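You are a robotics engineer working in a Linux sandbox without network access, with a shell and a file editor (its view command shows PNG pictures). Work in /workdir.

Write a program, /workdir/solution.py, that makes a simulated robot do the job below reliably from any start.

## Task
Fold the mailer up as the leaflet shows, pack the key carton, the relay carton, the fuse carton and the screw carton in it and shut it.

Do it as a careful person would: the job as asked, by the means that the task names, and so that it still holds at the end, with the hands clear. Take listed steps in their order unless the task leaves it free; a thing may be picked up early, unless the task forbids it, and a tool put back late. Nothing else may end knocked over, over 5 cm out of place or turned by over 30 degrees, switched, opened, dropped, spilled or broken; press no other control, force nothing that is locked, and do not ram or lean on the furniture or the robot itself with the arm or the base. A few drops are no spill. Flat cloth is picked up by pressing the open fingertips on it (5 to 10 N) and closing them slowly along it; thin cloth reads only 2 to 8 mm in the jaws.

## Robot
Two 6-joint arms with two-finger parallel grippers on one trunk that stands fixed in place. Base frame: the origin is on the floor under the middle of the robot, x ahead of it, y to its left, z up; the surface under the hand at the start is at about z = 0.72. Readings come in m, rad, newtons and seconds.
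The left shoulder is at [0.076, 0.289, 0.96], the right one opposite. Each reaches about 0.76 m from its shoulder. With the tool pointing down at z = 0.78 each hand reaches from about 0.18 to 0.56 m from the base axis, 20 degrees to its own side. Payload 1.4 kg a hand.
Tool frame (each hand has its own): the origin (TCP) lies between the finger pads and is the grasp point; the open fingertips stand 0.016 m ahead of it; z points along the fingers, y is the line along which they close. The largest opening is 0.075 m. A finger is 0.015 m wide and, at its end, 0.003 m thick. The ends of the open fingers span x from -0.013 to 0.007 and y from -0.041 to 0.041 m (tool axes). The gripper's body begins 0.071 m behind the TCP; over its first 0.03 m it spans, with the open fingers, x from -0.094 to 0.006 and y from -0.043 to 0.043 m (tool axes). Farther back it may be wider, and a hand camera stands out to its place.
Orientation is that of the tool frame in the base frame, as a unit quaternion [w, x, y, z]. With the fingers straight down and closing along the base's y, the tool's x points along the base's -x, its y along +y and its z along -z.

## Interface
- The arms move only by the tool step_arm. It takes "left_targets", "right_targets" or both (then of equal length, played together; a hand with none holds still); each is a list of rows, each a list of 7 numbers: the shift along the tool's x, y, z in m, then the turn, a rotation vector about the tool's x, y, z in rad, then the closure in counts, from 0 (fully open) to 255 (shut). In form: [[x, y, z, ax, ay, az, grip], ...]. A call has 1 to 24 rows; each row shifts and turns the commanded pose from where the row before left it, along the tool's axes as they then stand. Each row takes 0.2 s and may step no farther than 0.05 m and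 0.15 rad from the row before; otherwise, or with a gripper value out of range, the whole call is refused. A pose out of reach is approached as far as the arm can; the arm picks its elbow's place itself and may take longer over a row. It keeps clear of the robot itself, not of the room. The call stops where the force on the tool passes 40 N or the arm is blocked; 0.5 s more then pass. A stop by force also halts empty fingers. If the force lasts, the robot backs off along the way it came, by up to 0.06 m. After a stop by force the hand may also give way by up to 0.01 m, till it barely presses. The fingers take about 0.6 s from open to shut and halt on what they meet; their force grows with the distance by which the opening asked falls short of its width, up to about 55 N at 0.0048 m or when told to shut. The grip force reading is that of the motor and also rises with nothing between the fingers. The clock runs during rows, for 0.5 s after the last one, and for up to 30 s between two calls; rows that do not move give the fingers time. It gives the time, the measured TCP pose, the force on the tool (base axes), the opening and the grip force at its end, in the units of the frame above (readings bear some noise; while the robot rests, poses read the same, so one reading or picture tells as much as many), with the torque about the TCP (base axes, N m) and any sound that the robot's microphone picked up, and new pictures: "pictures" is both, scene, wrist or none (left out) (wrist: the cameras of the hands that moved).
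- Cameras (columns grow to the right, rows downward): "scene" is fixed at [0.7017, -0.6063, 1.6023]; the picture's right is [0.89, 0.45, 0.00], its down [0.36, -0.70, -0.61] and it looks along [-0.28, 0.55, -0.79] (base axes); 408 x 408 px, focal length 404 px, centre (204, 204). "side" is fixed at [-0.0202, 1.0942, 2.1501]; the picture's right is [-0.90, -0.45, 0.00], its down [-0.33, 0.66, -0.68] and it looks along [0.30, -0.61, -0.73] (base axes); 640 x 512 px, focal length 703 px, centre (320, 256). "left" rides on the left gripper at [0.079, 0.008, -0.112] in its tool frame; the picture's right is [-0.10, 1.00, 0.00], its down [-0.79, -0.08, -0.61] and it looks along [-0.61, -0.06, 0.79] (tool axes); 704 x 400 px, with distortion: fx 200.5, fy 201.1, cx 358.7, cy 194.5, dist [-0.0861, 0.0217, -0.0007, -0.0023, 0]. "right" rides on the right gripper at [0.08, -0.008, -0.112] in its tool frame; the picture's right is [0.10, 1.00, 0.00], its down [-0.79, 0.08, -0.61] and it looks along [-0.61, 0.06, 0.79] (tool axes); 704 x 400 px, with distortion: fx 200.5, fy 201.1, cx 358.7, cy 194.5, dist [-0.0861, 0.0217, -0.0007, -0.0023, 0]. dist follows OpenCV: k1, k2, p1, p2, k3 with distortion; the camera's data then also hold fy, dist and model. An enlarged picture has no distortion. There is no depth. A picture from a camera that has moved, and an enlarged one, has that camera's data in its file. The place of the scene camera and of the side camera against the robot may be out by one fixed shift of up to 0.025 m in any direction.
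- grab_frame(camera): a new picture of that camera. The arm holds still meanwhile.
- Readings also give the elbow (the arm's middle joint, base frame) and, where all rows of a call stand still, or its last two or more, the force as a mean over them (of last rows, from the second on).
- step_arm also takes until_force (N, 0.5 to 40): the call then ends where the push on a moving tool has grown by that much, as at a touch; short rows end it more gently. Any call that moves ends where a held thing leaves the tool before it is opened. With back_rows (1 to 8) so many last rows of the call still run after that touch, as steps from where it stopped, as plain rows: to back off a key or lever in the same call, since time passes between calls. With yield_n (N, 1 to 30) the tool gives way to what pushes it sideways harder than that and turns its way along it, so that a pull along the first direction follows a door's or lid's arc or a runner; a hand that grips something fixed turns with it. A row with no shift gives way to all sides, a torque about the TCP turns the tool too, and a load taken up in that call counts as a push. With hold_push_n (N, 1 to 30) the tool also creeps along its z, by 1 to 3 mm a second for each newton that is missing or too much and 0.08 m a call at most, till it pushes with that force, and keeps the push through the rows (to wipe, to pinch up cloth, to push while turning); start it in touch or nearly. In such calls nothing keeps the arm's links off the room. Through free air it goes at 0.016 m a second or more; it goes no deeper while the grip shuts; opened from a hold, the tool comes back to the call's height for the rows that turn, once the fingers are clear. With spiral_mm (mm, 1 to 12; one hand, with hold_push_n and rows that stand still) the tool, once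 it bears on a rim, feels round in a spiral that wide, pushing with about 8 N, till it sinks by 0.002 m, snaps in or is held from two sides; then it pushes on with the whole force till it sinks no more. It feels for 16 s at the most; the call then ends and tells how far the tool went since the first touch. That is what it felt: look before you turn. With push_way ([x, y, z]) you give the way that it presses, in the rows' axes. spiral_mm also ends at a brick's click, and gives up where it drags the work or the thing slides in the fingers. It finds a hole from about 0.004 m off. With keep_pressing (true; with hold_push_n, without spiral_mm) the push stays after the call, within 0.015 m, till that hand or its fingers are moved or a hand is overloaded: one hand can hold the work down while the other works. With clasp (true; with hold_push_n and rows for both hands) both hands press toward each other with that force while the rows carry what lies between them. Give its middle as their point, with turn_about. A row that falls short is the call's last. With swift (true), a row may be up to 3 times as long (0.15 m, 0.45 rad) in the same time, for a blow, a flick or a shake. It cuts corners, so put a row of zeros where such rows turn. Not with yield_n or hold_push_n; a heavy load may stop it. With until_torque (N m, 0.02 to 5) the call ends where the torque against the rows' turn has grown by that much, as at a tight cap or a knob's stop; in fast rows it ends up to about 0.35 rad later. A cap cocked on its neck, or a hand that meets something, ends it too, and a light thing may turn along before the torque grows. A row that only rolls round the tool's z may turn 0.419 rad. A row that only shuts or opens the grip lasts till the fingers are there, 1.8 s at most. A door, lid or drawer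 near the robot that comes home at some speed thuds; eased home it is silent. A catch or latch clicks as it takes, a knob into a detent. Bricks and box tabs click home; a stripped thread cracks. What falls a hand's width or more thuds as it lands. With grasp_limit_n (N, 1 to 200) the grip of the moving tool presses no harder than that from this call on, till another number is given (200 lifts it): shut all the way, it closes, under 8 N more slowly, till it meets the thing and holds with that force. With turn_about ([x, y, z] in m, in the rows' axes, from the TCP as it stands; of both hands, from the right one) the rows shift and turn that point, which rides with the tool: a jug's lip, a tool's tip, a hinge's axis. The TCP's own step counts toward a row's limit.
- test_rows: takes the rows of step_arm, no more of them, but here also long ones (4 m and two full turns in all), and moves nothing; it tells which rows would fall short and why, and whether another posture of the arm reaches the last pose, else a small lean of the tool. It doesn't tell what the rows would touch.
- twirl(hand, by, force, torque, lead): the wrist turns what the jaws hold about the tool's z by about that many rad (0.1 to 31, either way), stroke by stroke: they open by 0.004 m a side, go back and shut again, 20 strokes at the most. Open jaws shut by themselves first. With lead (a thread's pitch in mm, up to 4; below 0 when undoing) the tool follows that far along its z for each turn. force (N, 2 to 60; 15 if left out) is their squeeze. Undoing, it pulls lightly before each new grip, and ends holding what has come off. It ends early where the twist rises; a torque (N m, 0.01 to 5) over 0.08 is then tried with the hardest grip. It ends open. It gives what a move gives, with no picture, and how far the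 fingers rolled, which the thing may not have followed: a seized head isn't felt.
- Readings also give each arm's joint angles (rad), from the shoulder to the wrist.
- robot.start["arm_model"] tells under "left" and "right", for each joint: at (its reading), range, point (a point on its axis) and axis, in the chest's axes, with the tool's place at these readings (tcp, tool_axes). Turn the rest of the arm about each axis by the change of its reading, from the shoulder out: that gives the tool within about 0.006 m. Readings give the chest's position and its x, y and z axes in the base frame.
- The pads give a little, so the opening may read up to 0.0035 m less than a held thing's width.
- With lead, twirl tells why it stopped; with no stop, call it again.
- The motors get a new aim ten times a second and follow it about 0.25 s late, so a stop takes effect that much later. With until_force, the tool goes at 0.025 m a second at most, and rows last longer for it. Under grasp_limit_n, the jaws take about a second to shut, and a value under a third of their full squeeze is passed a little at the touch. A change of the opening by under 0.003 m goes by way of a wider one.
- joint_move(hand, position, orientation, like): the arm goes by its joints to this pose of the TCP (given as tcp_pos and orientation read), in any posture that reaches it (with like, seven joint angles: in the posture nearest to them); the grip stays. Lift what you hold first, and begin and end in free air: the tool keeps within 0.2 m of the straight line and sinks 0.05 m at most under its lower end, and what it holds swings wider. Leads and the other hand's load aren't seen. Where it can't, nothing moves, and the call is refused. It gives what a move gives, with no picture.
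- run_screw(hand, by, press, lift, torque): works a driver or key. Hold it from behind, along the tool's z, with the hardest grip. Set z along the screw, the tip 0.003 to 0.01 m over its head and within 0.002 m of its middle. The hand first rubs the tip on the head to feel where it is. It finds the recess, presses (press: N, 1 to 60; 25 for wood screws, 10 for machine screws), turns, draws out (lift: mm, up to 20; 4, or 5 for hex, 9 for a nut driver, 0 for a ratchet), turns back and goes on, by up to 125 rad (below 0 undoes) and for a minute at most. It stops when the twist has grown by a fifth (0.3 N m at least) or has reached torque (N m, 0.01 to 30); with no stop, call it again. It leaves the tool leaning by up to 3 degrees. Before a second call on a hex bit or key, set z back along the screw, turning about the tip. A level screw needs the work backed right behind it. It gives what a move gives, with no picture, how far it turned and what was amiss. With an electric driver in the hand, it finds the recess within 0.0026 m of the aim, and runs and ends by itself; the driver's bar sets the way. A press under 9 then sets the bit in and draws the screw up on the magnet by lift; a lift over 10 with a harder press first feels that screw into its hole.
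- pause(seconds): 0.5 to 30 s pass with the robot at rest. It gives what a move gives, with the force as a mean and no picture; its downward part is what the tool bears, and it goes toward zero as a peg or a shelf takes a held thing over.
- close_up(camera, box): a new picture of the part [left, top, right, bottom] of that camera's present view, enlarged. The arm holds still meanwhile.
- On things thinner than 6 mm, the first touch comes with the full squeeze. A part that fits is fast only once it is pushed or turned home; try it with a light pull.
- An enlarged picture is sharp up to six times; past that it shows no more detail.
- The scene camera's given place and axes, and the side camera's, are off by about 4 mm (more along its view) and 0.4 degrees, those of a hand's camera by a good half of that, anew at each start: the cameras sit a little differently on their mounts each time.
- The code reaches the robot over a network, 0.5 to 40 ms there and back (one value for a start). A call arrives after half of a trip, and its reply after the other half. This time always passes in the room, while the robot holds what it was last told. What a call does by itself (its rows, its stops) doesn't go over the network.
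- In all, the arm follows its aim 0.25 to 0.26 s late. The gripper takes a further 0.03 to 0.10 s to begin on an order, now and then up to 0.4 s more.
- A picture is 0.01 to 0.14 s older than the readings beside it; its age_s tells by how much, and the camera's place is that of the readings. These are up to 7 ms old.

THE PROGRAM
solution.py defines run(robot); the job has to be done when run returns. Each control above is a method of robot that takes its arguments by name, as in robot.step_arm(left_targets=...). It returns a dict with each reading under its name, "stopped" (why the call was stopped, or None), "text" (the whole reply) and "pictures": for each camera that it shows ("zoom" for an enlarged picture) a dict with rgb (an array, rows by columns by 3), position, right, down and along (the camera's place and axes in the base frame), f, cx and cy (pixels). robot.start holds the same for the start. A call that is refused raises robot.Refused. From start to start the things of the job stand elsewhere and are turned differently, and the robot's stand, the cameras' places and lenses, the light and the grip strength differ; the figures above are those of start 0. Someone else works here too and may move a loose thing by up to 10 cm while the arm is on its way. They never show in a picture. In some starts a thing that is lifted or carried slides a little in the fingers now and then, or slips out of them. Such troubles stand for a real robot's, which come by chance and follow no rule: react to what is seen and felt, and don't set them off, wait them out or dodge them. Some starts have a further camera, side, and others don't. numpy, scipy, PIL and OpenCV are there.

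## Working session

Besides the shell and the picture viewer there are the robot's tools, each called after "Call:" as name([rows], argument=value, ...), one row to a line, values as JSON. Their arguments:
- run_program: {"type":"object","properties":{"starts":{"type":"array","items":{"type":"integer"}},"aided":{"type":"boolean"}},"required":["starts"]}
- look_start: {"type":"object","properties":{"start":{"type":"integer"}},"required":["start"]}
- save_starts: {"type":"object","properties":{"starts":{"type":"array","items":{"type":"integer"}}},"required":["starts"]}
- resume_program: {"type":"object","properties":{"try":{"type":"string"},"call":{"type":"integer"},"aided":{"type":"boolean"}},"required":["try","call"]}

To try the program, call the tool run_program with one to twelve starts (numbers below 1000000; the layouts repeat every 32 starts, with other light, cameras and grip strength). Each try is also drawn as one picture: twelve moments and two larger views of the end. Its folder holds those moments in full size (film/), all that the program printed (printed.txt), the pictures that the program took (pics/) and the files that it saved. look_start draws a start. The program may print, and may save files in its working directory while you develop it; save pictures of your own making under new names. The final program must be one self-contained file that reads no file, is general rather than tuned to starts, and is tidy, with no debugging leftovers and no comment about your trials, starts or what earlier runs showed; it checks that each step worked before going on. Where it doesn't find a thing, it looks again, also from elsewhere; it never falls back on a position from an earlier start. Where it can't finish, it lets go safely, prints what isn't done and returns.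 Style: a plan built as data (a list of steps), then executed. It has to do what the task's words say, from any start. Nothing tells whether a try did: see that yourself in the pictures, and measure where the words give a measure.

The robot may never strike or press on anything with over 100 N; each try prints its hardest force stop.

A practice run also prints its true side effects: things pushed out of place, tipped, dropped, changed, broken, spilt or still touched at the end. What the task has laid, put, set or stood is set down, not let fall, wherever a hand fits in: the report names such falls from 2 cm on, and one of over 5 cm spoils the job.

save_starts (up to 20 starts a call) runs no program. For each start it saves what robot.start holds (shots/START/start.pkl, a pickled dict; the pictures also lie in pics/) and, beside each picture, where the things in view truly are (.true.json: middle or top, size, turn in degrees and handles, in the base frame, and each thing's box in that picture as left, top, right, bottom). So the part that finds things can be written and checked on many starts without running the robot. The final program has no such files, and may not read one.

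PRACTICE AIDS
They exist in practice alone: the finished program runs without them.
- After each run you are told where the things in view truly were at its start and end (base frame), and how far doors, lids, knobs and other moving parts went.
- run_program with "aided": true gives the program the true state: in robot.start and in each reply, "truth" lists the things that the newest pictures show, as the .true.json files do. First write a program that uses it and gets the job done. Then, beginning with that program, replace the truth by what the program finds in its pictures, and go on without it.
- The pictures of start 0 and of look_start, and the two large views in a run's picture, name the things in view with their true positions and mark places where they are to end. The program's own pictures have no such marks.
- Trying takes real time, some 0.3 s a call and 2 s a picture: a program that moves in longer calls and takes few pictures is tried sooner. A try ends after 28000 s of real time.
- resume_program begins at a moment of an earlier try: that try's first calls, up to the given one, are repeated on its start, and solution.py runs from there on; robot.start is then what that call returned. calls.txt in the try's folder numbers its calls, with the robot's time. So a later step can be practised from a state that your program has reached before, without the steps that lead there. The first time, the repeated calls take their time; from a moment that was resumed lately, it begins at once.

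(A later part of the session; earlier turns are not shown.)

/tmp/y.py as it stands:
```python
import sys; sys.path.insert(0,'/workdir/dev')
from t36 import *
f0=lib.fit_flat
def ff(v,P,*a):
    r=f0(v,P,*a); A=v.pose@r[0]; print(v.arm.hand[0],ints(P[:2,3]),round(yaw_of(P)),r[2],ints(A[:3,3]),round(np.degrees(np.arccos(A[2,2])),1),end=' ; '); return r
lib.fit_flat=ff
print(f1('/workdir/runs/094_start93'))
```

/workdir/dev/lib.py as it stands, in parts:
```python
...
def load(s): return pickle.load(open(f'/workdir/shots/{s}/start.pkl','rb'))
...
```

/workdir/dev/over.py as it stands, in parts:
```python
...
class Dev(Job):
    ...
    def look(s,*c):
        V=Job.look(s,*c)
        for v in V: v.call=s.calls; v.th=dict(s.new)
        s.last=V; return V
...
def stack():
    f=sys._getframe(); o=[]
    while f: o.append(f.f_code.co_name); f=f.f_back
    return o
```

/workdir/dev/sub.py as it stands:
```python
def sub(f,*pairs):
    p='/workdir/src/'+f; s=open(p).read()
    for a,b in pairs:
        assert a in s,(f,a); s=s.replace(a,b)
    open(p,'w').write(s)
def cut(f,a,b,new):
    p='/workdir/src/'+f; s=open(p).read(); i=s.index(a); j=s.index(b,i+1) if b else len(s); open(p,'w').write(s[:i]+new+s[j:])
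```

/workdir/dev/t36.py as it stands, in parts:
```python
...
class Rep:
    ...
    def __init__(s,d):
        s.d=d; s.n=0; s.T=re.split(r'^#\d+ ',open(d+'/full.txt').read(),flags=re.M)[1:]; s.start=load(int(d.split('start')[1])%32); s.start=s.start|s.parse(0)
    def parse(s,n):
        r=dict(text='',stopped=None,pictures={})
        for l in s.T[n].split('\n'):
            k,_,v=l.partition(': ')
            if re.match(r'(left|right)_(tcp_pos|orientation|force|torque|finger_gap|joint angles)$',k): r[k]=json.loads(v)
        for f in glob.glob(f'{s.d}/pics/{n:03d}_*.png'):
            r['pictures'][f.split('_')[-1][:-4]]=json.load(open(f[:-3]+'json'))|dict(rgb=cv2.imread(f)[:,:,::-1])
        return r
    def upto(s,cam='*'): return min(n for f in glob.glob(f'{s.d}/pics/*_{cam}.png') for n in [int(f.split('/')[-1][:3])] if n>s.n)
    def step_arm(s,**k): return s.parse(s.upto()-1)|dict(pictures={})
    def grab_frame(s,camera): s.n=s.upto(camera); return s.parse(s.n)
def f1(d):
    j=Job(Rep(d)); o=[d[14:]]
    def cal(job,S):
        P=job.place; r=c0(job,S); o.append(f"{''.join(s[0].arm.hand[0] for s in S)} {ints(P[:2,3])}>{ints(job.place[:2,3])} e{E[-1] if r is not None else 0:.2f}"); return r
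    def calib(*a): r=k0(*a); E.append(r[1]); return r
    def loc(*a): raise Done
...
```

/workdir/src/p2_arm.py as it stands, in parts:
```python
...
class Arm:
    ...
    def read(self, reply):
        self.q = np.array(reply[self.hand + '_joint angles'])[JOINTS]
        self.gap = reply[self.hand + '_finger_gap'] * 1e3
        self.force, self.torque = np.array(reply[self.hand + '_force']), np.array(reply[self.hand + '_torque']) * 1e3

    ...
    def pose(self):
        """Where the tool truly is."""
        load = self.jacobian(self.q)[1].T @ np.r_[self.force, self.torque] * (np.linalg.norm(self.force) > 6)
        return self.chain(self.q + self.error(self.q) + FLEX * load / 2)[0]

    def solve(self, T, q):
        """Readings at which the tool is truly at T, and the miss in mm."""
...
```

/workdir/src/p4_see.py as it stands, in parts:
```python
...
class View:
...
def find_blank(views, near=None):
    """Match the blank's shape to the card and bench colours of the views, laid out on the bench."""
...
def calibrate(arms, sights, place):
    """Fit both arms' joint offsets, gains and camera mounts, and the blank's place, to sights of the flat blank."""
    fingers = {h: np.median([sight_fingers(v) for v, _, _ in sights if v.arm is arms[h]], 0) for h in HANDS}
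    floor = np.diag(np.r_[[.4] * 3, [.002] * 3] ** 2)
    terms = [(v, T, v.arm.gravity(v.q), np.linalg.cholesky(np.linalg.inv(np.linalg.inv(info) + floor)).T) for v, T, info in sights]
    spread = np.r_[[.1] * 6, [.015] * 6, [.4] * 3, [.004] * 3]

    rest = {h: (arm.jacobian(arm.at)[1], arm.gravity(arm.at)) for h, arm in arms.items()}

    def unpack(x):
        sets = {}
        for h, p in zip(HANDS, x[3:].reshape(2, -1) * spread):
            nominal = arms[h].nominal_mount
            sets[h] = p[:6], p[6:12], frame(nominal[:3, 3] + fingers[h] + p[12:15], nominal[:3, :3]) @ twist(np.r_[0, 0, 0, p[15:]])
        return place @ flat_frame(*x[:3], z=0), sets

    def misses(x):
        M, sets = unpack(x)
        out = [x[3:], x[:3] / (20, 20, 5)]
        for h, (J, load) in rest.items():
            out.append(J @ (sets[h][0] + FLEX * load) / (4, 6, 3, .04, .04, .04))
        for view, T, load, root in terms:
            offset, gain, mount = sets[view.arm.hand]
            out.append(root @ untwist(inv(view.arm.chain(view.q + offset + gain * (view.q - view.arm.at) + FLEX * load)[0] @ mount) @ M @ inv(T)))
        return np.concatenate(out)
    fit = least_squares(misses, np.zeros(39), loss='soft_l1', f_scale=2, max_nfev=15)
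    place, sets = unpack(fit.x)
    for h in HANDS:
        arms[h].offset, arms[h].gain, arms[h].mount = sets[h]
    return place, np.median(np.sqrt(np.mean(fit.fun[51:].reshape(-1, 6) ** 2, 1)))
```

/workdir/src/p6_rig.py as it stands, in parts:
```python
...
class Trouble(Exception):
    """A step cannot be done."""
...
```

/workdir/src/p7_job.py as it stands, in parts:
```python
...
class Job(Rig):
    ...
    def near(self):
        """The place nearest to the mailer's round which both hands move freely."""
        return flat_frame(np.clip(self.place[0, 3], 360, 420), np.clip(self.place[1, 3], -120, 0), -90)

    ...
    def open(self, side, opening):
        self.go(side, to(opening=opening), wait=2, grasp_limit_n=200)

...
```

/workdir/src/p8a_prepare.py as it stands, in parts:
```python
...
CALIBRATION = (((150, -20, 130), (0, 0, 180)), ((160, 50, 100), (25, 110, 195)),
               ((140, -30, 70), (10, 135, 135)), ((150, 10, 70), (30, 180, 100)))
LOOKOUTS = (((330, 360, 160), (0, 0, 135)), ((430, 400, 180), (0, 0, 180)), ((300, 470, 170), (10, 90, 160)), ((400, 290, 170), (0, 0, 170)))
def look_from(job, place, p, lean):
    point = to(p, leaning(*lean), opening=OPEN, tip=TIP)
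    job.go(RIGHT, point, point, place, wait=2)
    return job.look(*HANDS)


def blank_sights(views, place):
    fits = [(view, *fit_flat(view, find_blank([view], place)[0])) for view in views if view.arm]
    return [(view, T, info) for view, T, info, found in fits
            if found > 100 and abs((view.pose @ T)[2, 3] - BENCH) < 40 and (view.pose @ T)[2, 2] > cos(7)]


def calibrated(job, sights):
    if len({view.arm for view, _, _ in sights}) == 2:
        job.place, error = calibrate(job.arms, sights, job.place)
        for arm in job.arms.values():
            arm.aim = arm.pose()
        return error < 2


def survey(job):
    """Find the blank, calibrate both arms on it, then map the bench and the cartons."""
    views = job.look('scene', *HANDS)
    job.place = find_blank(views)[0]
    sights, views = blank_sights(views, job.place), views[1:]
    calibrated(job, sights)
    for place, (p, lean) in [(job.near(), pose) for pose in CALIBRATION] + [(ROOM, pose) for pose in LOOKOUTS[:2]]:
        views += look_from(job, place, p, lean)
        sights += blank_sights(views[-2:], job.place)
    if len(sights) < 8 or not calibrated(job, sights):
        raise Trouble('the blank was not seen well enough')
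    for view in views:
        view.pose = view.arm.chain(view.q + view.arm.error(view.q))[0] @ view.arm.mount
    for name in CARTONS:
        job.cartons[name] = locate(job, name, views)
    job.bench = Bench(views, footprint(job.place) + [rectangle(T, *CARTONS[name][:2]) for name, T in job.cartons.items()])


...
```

```bash
cd /workdir/dev; export OMP_NUM_THREADS=1 OPENBLAS_NUM_THREADS=1; sed -i 's/094_start93/094_start97/' /tmp/y.py; python3 /tmp/y.py; ls ../runs/094_start93/pics/*.png | xargs -n1 basename | head -20| tr '\n' ' '; grep "look_from" ../runs/094_start97/trace.txt | cut -c1-20 | tr '\n' ' '
```

```text
l [378,-75] 31 264 [377,-73,721] 2.5 ; r [375,-78] 25 356 [374,-75,716] 1.8 ; l [368,-76] 26 282 [366,-77,721] 0.4 ; r [374,-76] 26 217 [374,-76,719] 0.7 ; l [308,-91] 44 260 [303,-92,759] 25.4 ; r [437,-25] 44 47 [433,-50,732] 12.2 ; l [368,-79] 26 259 [369,-76,721] 0.8 ; r [440,-82] 8 0 [434,-74,691] 12.5 ; l [440,-7] 8 32 [426,87,685] 37.2 ; r [332,-139] 37 64 [353,-164,740] 26.4 ; l [308,-103] 20 42 [253,-186,644] 24.8 ; r [308,-139] 44 65 [253,-15,552] 37.4 ; l [440,-46] 41 0 [440,-46,720] 0.0 ; r [440,-82] 16 0 [440,-82,720] 0.0 ; 094_start97 | lr [375,-75]>[374,-73] e0.09 | FAIL the blank was not seen well enough24
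000_left.png 000_right.png 000_scene.png 000_side.png 001_scene.png 002_left.png 003_right.png 005_left.png 006_right.png 009_left.png 010_right.png 012_left.png 013_right.png 016_left.png 017_right.png 019_left.png 020_right.png 023_left.png 024_right.png 025_zoom.png #4 4s look_from:15 R #7 7s look_from:15 R #10 10s look_from:15 #13 12s look_from:15 #16 15s look_from:15 #19 18s look_from:15 xargs: basename: terminated by signal 13
```

```bash
cd /workdir/dev; export OMP_NUM_THREADS=1 OPENBLAS_NUM_THREADS=1; python3 - <<'EOF'
s=open('t36.py').read()
a=s.index("        for f in glob.glob(f'{s.d}/pics/{n:03d}"); b=s.index("def f1")
s=s[:a]+"""        return r
    def step_arm(s,**k): return s.parse(s.G[s.n]-1)
    def grab_frame(s,camera):
        f=s.P[s.n]; r=s.parse(s.G[s.n]); s.n+=1; assert camera in f
        return r|dict(pictures={camera:json.load(open(f[:-3]+'json'))|dict(rgb=cv2.imread(f)[:,:,::-1])})
"""+s[b:]
s=s.replace("s.d=d; s.n=0;","s.d=d; s.n=0; s.G=[int(l.split()[0]) for l in open(d+'/calls.txt') if 'grab' in l]; s.P=[f for f in sorted(glob.glob(d+'/pics/*.png')) if '/000_' not in f];")
open('t36.py','w').write(s)
EOF
sed -i 's/094_start97/094_start93/' /tmp/y.py; python3 /tmp/y.py;  python3 t36.py 094 092_start79 092_start93 2>&1 | tail -14
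```

```text
l [372,-224] -103 279 [381,-261,678] 6.7 ; r [357,-287] -108 387 [360,-291,709] 3.7 ; l [378,-248] -103 221 [385,-266,685] 6.4 ; r [363,-305] -108 257 [364,-298,709] 3.8 ; l [369,-239] -112 197 [390,-275,685] 5.8 ; r [366,-311] -106 265 [368,-302,710] 2.8 ; l [384,-251] -103 248 [388,-273,683] 6.5 ; r [339,-278] -115 63 [362,-242,719] 7.6 ; l [381,-224] -129 48 [385,-182,730] 10.1 ; r [372,-278] -112 305 [375,-298,718] 3.4 ; l [345,-254] -93 93 [353,-298,706] 2.9 ; r [360,-293] -108 329 [365,-293,714] 3.7 ; l [294,-257] -109 0 [294,-257,720] 0.0 ; r [363,-290] -108 379 [365,-291,719] 3.6 ; 094_start93 | r [360,-290]>[360,-290] e0.00 | rlrlrlrrr [360,-290]>[361,-291] e3.06 | FAIL the blank was not seen well enough15
092_start79 | lr [360,-15]>[360,-16] e0.25 | lrlrlrlrlrlrlr [360,-16]>[366,-44] e1.26
092_start93 | r [360,-290]>[360,-290] e0.00 | rlrlrlrrr [360,-290]>[382,-312] e0.63
094_start108 | lr [455,-135]>[456,-136] e0.18 | lrlrlrlrlrlrr [456,-136]>[471,-145] e0.99
094_start36 | lr [400,-75]>[400,-75] e0.57 | lrlrlrlrlrlrlr [400,-75]>[403,-73] e1.53
094_start40 | lr [395,-95]>[404,-93] e0.05 | lrlrlrlrlrlrr [404,-93]>[404,-92] e1.08
094_start54 | lr [325,-45]>[325,-45] e0.11 | lrlrlrlrlrlrl [325,-45]>[322,-37] e1.06
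094_start62 | lr [465,-140]>[451,-140] e0.09 | lrlrlrlrlrlrlr [451,-140]>[441,-144] e0.96
094_start70 | lr [465,20]>[468,19] e0.19 | lrlrlrlrlrlrr [468,19]>[475,14] e0.99
094_start71 | lr [355,-95]>[360,-96] e0.28 | lrlrlrlrlrlrr [360,-96]>[385,-101] e0.90
094_start74 | lr [415,-30]>[411,-19] e0.14 | lrlrlrlrlrlrlr [411,-19]>[405,-22] e0.96
094_start79 | lr [360,-15]>[360,-16] e0.25 | lrlrlrlrlrlrlr [360,-16]>[361,-19] e3.06 | FAIL the blank was not seen well enough15
094_start82 | lr [300,-205]>[300,-205] e0.36 | lrlrlrlrlrlrr [300,-205]>[306,-218] e1.21
094_start93 | r [360,-290]>[360,-290] e0.00 | rlrlrlrrr [360,-290]>[361,-291] e3.06 | FAIL the blank was not seen well enough15
094_start97 | lr [375,-75]>[374,-73] e0.09 | lrlrlrlrlrlrl [374,-73]>[366,-66] e1.18
```

```bash
cd /workdir/dev; export OMP_NUM_THREADS=1 OPENBLAS_NUM_THREADS=1; python3 - <<'EOF'
from sub import *
cut('p4_see.py',"    fit = least_squares(misses",None,'''    x = np.zeros(39)
    for scale in (40, 15, 6, 3, 2, 2, 2):
        r = misses(x)
        J, weight = np.stack([(misses(x + e * 1e-3) - r) * 1e3 for e in np.eye(39)], 1), 1 / np.hypot(1, r / scale)
        x -= np.linalg.solve(J.T @ (J * weight[:, None]), J.T @ (weight * r))
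    return *unpack(x), np.median(np.sqrt(np.mean(misses(x)[51:].reshape(-1, 6) ** 2, 1)))
''')
sub('p4_see.py',("    spread = np.r_[[.1] * 6, [.015] * 6, [.4] * 3, [.004] * 3]\n\n","    spread = np.r_[[.1] * 6, [.015] * 6, [.4] * 3, [.004] * 3]\n"),
('''"""Fit both arms' joint offsets, gains and camera mounts, and the blank's place, to sights of the flat blank."""''',
 '''"""Fit the blank's place and both arms' joint offsets, gains and camera mounts to sights of the flat blank; also the misfit."""'''))
cut('p8a_prepare.py',"def calibrated","    for view in views:\n        view.pose",'''def calibrated(job, sights):
    if len({view.arm for view, _, _ in sights}) < 2:
        return False
    place, sets, misfit = calibrate(job.arms, sights, job.place)
    if misfit < 2.2:
        job.place = place
        for hand, arm in job.arms.items():
            arm.offset, arm.gain, arm.mount = sets[hand]
            arm.aim = arm.pose()
    return misfit < 2.2


def survey(job):
    """Find the blank, calibrate both arms on it, then map the bench and the cartons."""
    views = job.look('scene', *HANDS)
    job.place = find_blank(views)[0]
    sights, views, roughly = blank_sights(views, job.place), views[1:], False
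    for place, (p, lean) in [(job.near(), pose) for pose in CALIBRATION] + [(ROOM, pose) for pose in LOOKOUTS[:2]]:
        roughly = roughly or calibrated(job, sights)
        views += look_from(job, place, p, lean)
        sights += blank_sights(views[-2:], job.place)
    if len(sights) < 8 or not calibrated(job, sights):
        raise Trouble('the blank was not seen well enough')
''')
sub('p8a_prepare.py',("BENCH) < 40 and (view.pose @ T)[2, 2] > cos(7)","BENCH) < 60 and (view.pose @ T)[2, 2] > cos(9)"))
s=open('t36.py').read().replace("E.append(r[1])","E.append(r[2])").replace("E[-1] if r is not None else 0","E[-1] if E else 0"); open('t36.py','w').write(s)
EOF
time python3 t36.py 094 092 2>&1 | sed 's/|.*|/|/' | awk '{printf "%s ; ", $0} NR%2==0 {print ""}'
```

```text
092_start108 | lrlrlrlrlrlrr [470,-146]>[471,-145] e0.76 ; 092_start37 | lrlrlrlrlrlrlr [450,-68]>[445,-87] e1.26 ; 
092_start53 | lrlrlrlrlrlrlr [423,-2]>[428,-4] e1.02 ; 092_start54 | lrlrlrlrlrlrl [326,-34]>[322,-38] e1.01 ; 
092_start62 | lrlrlrlrlrlrlr [452,-140]>[442,-143] e1.05 ; 092_start70 | lrlrlrlrlrlrr [478,11]>[476,13] e1.09 ; 
092_start71 | lrlrlrlrlrlrr [377,-101]>[384,-101] e1.21 ; 092_start74 | lrlrlrlrlrlrlr [411,-19]>[404,-22] e0.94 ; 
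092_start79 | lrlrlrlrlrlrlr [360,-32]>[366,-44] e1.28 ; 092_start82 | lrlrrlrlrlrr [311,-212]>[306,-218] e1.26 ; 
092_start93 | lrlrlrlrlrlrr [379,-301]>[382,-316] e0.81 ; 092_start97 | lrlrlrlrlrlr [373,-67]>[366,-65] e1.04 ; 
094_start108 | lrlrlrlrlrlrr [470,-146]>[471,-145] e0.99 ; 094_start36 | lrlrlrlrlrlrlr [408,-81]>[413,-56] e0.93 ; 
094_start40 | lrlrlrlrlrlrr [404,-93]>[404,-92] e1.02 ; 094_start54 | lrlrlrlrlrlrl [326,-34]>[322,-37] e1.04 ; 
094_start62 | lrlrlrlrlrlrlr [452,-140]>[441,-144] e0.97 ; 094_start70 | lrlrlrlrlrlrr [478,11]>[475,14] e0.99 ; 
094_start71 | lrlrlrlrlrlrr [377,-101]>[385,-101] e0.91 ; 094_start74 | lrlrlrlrlrlrlr [411,-19]>[405,-22] e0.93 ; 
094_start79 | lrlrlrlrlrlrlr [360,-32]>[365,-45] e1.15 ; 094_start82 | lrlrlrlrlrlrr [311,-212]>[306,-218] e1.21 ; 
094_start93 | lrlrlrlrlrlrr [379,-301]>[382,-317] e0.71 ; 094_start97 | lrlrlrlrlrlrl [373,-67]>[366,-65] e1.19 ; 
real	0m43.053s
user	1m22.103s
sys	0m1.610s
```

```bash
cd /workdir; wc -l src/*.py; cat solution.py; cat dev/sub.py; cat src/p6_rig.py
```

```text
   93 src/p1_geom.py
  128 src/p2_arm.py
   76 src/p3_mailer.py
  188 src/p4_see.py
  156 src/p5a_track.py
   87 src/p5b_bench.py
  121 src/p6_rig.py
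  129 src/p7_job.py
  190 src/p8a_prepare.py
  201 src/p8b_cartons.py
  335 src/p8c_fold.py
  123 src/p8d_shut.py
   61 src/p9_plan.py
 1888 total
import sys; sys.path.insert(0,'/workdir/dev')
from over import *
def run(robot): devrun(robot,fix=False,tries=3)
def sub(f,*pairs):
    p='/workdir/src/'+f; s=open(p).read()
    for a,b in pairs:
        assert a in s,(f,a); s=s.replace(a,b)
    open(p,'w').write(s)
def cut(f,a,b,new):
    p='/workdir/src/'+f; s=open(p).read(); i=s.index(a); j=s.index(b,i+1) if b else len(s); open(p,'w').write(s[:i]+new+s[j:])
# ---------------------------------------------------------------- moving


class Trouble(Exception):
    """A step cannot be done."""


def to(p=None, R=None, push=(0, 0, 0), opening=None, tip=None, speed=None):
    """A waypoint: where the tool's point `tip` goes, the tool's orientation, its push in N and the opening."""
    return dict(p=p, R=R, push=np.array(push, float), opening=opening, tip=tip, speed=speed)


def as_list(path):
    return path if isinstance(path, list) else [path]


def row_between(A, B, opening):
    v = untwist(inv(A) @ B)
    return [*map(float, v[:3] / 1e3), *map(float, v[3:]), int(round(255 * (1 - opening / OPEN)))]


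def in_rows(sent, script):
    """The script, a list of {hand: (pose, opening)}, with steps put in where a row would be too long."""
    rows = []
    for order in script:
        steps = [untwist(inv(sent[h]) @ T) for h, (T, _) in order.items()]
        n = int(max(max(np.linalg.norm(v[:3]) / 49, np.linalg.norm(v[3:]) / .148) for v in steps)) + 1
        rows += [{h: (blend(sent[h], T, i / n), opening) for h, (T, opening) in order.items()} for i in range(1, n + 1)]
        sent = {h: T for h, (T, _) in order.items()}
    return rows


class Rig:
    """The robot: both arms, moved along waypoints, and its cameras."""

    def __init__(self, robot):
        self.robot = robot
        self.arms = {h: Arm(robot.start, h) for h in HANDS}
        self.clicks, self.stopped = 0, False

    def call(self, control, **arguments):
        reply = getattr(self.robot, control)(**arguments)
        if 'left_tcp_pos' in reply:
            for arm in self.arms.values():
                arm.read(reply)
            self.clicks += reply['text'].partition('heard:')[2].count('click')
        return reply

    def views(self, reply):
        return [View(picture, self.arms.get(name)) for name, picture in reply['pictures'].items()]

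    def look(self, *cameras):
        return [self.views(self.call('grab_frame', camera=c))[0] for c in cameras]

    def orders(self, arm, path, place, speed, spin):
        """The commanded poses and openings, row by row, that take one arm along its waypoints."""
        orders = []
        for point in path:
            arm.tip = arm.tip if point['tip'] is None else np.array(point['tip'], float)
            arm.opening = arm.opening if point['opening'] is None else point['opening']
            A, push = arm.aim @ frame(arm.tip), place[:3, :3] @ point['push']
            B = frame(A[:3, 3] if point['p'] is None else apply(place, point['p']),
                      A[:3, :3] if point['R'] is None else place[:3, :3] @ point['R'])
            for A, B in arm.legs(A, B):
                v = untwist(inv(A) @ B)
                n = int(max(np.linalg.norm(v[:3]) / (point['speed'] or speed), np.linalg.norm(v[3:]) / spin,
                            np.linalg.norm(push - arm.push) / 4) * .999) + 1
                for t in np.arange(1, n + 1) / n:
                    arm.aim = blend(A, B, t) @ frame(-arm.tip)
                    orders.append((arm.command(arm.aim, arm.push + (push - arm.push) * t), arm.opening))
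                arm.push = push
        return orders

    def move(self, place, paths, speed=35, spin=.13, wait=1, **options):
        """Play waypoints, given per hand in the frame `place`; speed and spin are per row."""
        orders = {h: self.orders(self.arms[h], as_list(p), place, speed, spin) for h, p in paths.items()}
        self.play([{h: o[min(i, len(o) - 1)] for h, o in orders.items()} for i in range(max(map(len, orders.values())) + wait)], **options)

    def play(self, script, carrying=False, **options):
        """Send the script. A stop because card has left a finger is passed over, unless a hand is carrying."""
        while script:
            sent = {h: arm.sent for h, arm in self.arms.items()}
            script, self.stopped = in_rows(sent, script), True
            rows = {h + '_targets': [row_between(A, *order[h]) for A, order in zip([sent[h]] + [order[h][0] for order in script], script[:24])]
                    for h in script[0]}
            reply = self.call('step_arm', **rows, **options)
            slip = re.search(r'row (\d+).*left the tool', reply['stopped'] or '')
            if slip and not carrying:
                script = [{h: (sent[h], arm.opening) for h, arm in self.arms.items()} | order for order in script[int(slip[1]):] or script[-1:]]
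                for hand, arm in self.arms.items():
                    arm.sent, arm.adrift = read_pose(reply, hand), True
            elif reply['stopped'] or 'out of reach' in reply['text']:
                raise Trouble(reply['stopped'] or 'a pose was out of reach')
            else:
                for hand, (T, _) in script[:24][-1].items():
                    self.arms[hand].sent = T
                script, self.stopped = script[24:], False

    def anchor(self):
        """After a stop the arms hold commands that are known only roughly: give them exact ones. For free air only."""
        for hand, arm in self.arms.items():
            if arm.adrift:
                x, y, z, w = Rotation.from_matrix(arm.sent[:3, :3]).as_quat()
                self.call('joint_move', hand=hand, position=list(map(float, arm.sent[:3, 3] / 1e3)), orientation=list(map(float, (w, x, y, z))))
                arm.adrift = False

    def halt(self):
        """Stop pushing, and take up the commands from where the arms are."""
        reply = self.call('pause', seconds=.5)
        for arm in self.arms.values():
            if self.stopped:
                arm.restart(reply)
            arm.bias, arm.adrift = np.zeros(6), arm.adrift or self.stopped
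        self.move(np.eye(4), {h: to() for h in HANDS})

    def draw_back(self):
        """Let go and draw both hands back."""
        self.halt()
        self.move(np.eye(4), {h: to(opening=min(a.gap + 20, OPEN) * (a.gap > 1)) for h, a in self.arms.items()}, wait=2, grasp_limit_n=200)
        self.move(np.eye(4), {h: to(apply(a.aim, a.tip - (0, 0, 30)) + (0, 0, 45)) for h, a in self.arms.items()}, speed=12)
        self.anchor()
```

```bash
cd /workdir; cat src/p7_job.py; cat src/p9_plan.py
```

```text
# ---------------------------------------------------------------- the job
# Side 1 is the right, side -1 the left. Waypoints are written for the right hand and mirrored for the left.

RIGHT, LEFT = 1, -1
ROOM = flat_frame(0, 0, -90)
REST = to((200, -30, 120), stance(30, 5, 100), opening=0, tip=TIP)


def hand_of(side):
    return HANDS[side > 0]


def mirror(point, side):
    across, fingers = np.diag([side, 1., 1]), np.diag([1., side, 1])
    return point | {key: change(point[key]) for key, change in (
        ('p', across.dot), ('push', across.dot), ('tip', fingers.dot), ('R', lambda R: across @ R @ fingers)) if point[key] is not None}


def on(panel, point, angles):
    """A point of the flat blank, and its panel's axes, with the creases at these angles."""
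    T = panel_frames(angles)[panel]
    return apply(T, point), T[:3, :3]


class Job(Rig):
    """The robot with what it knows of the mailer, the cartons and the bench."""

    def __init__(self, robot):
        super().__init__(robot)
        self.place, self.angles = None, dict.fromkeys(NAMES[1:], 0.)
        self.cartons, self.bench, self.route, self.held, self.failures = {}, None, None, None, 0

    def arm(self, side):
        return self.arms[hand_of(side)]

    def near(self):
        """The place nearest to the mailer's round which both hands move freely."""
        return flat_frame(np.clip(self.place[0, 3], 360, 420), np.clip(self.place[1, 3], -120, 0), -90)

    def tip(self, side):
        """Where this hand's working point is."""
        return apply(inv(self.place) @ self.arm(side).pose(), self.arm(side).tip) * (side, 1, 1)

    def aim(self, side):
        return apply(inv(self.place) @ self.arm(side).aim, self.arm(side).tip) * (side, 1, 1)

    def go(self, side, own=None, other=None, place=None, **options):
        paths = {hand_of(s): [mirror(point, s) for point in as_list(path)] for s, path in ((side, own), (-side, other)) if path}
        self.move(self.place if place is None else place, paths, **options)

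    def steer(self, side, path, **options):
        """Go point by point, leaning against what holds the hand back."""
        for point in path:
            self.go(side, point, wait=0, **options)
            self.arm(side).steer()

    def relax(self, side):
        self.arm(side).bias = np.zeros(6)

    def grip(self, side, force):
        push = self.place[:3, :3].T @ self.arm(side).push * (side, 1, 1)
        self.go(side, to(opening=0, push=push), grasp_limit_n=force)
        return self.arm(side).gap

    def open(self, side, opening):
        self.go(side, to(opening=opening), wait=2, grasp_limit_n=200)

    def hold(self, side, ready, spot, R):
        """This hand goes along `ready` while the other one presses the mailer down at `spot`."""
        if self.held == (side, spot):
            return self.go(side, ready, wait=2)
        self.release()
        self.go(side, ready, [to((*spot, 110), R, opening=0, tip=TIP), to((*spot, 15), speed=20), to((*spot, 2), push=(0, 0, -2), speed=4),
                              to(push=(0, 0, -2)), to(push=(0, 0, -20))], wait=2)
        self.held = side, spot

    def release(self):
        if self.held:
            side, self.held = self.held[0], None
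            self.go(side, other=[to(), to((*self.aim(-side)[:2], 110), speed=25), REST])

    def rest(self):
        self.release()
        self.go(RIGHT, REST, REST, self.near(), wait=2)
        self.anchor()

    def recover(self, sight):
        """Get the hands clear, and see how things stand: `sight` names the loose creases, or is a way to look."""
        self.held = None
        self.draw_back()
        if self.place is not None:
            self.go(RIGHT, *(to((*self.aim(side)[:2], max(self.aim(side)[2], 130))) for side in (RIGHT, LEFT)), speed=20)
            self.rest()
        if callable(sight):
            sight(self)
        elif sight is not None:
            self.see(sight)

    def see(self, loose=(), side=None):
        """Look with the free hands, and update the mailer's place and the angles of the loose creases."""
        sides = [side] if side else [self.held[0]] if self.held else [LEFT, RIGHT]
        for again in range(3):
            views = self.look(*map(hand_of, sides))
            track = Track(views, self.place, self.angles).fit(loose)
            if track.share < .6:
                guesses = [Track(views, self.place, self.angles).search()]
                guesses += [] if any(self.angles.values()) else [Track(views, find_blank(views)[0], self.angles)]
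                track = max(track, *(guess.fit(loose) for guess in guesses), key=lambda t: t.share)
            if track.share > .5 and track.found > 40:
                self.place = track.place
                return self.angles.update({name: track.angles[name] for name in creases_in(loose)})
            self.move(np.eye(4), {hand_of(s): to(apply(self.arm(s).aim, self.arm(s).tip) + (0, -25 * s, 25)) for s in sides}, wait=2)
        raise Trouble('the mailer is not seen')

    def see_closely(self, side):
        """The place of the flat panels as this hand sees them from where it hovers."""
        view = self.look(hand_of(side))[0]
        flat = [name for name in NAMES if all(abs(a) < 5 for crease, a in self.angles.items() if carried_by(name, crease))]
        T, _, found = fit_flat(view, self.place, flat)
        shift = untwist(inv(self.place) @ view.pose @ T)
        if found < 50 or np.abs(shift[:3]).max() > 15 or np.abs(shift[3:]).max() > .06:
            raise Trouble('the mailer is not where it was')
        return view.pose @ T

    def expect(self, name, low, high):
        if not low <= self.angles[name] <= high:
            raise Trouble(f'the {name} panel stands at {self.angles[name]:.0f} degrees')


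# ---------------------------------------------------------------- the plan

Step = namedtuple('Step', 'title action arguments sight back', defaults=((), None, 0))
TRIES = 4
LID = span('back', 60, 115) + span('lid', -20, 95) + span('left wing', 0, 140) + span('right wing', 0, 140) + span('tuck', 0, 120)
PLAN = [
    Step('find the mailer and the cartons', survey),
    Step('choose the working place', plan_route),
    *[Step(f'clear the way of the {name} carton', clear, (name,)) for name in CARTONS],
    Step('slide the blank to the working place', slide, (), [], back=len(CARTONS) + 1),
    Step('fold the front wall up', fold_front, (), with_ears('front'), back=1),
    Step('lift the back wall', start_back, (), see_back),
    Step('fold the back wall up', fold_back, (), see_back, back=1),
    Step('bring the mailer within reach of both hands', carry, (STATION,), WALLS),
    *[Step(f'fold the {hand_of(side)} {wall} ear in', fold_ear, (side, wall), WALLS + span(f'{hand_of(side)} {wall} ear', -60, 130))
      for side in (RIGHT, LEFT) for wall in ('back', 'front')],
    *[Step(f'bend the {hand_of(side)} side flap up', start_side, (side,), WALLS + flap_shapes(hand_of(side))) for side in (RIGHT, LEFT)],
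    Step('square the front wall', square_front, (), WALLS),
    Step('square the back wall', square_back, (), WALLS),
    *[Step(f'fold the {hand_of(side)} side wall up and lock it', fold_side, (side,), flap_shapes(hand_of(side))) for side in (RIGHT, LEFT)],
    *[Step(f'press the {hand_of(side)} side wall home', press_ridge, (side,), WALLS) for side in (RIGHT, LEFT)],
    Step('bring the box in front of the robot', carry, (PACKING,), WALLS),
    *[Step(f'pack the {name} carton', pack, (name,), []) for name in CARTONS],
    Step('fold the right wing', fold_wing, (RIGHT,), LID),
    Step('fold the left wing and the tuck flap', fold_tuck, (), LID),
    Step('swing the lid down', swing_lid, (), span('lid', -20, 95), back=1),
    Step('press the lid shut', press_lid, (), span('lid', -20, 95), back=2)]


def attempt(job, title, action, *arguments):
    try:
        action(job, *arguments)
        return True
    except (Trouble, job.robot.Refused) as trouble:
        print(f'Could not {title}: {trouble}')
        return False


def execute(job, plan, done=0):
    """Do the steps in turn. After a failure the hands let go, and the work resumes `back` steps earlier."""
    failures = Counter()
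    while done < len(plan):
        step, job.failures = plan[done], failures[done]
        if attempt(job, step.title, step.action, *step.arguments):
            done += 1
            continue
        failures[done] += 1
        if not any(attempt(job, 'get a clear view', Job.recover, step.sight) for _ in range(3)) or failures[done] == TRIES:
            break
        done -= step.back
    return plan[done:]


def run(robot):
    job = Job(robot)
    left = execute(job, PLAN)
    if left:
        attempt(job, 'get the hands clear', Job.recover, None)
    print('Not done: ' + '; '.join(step.title for step in left) if left else 'The mailer is folded, packed and shut.')
```

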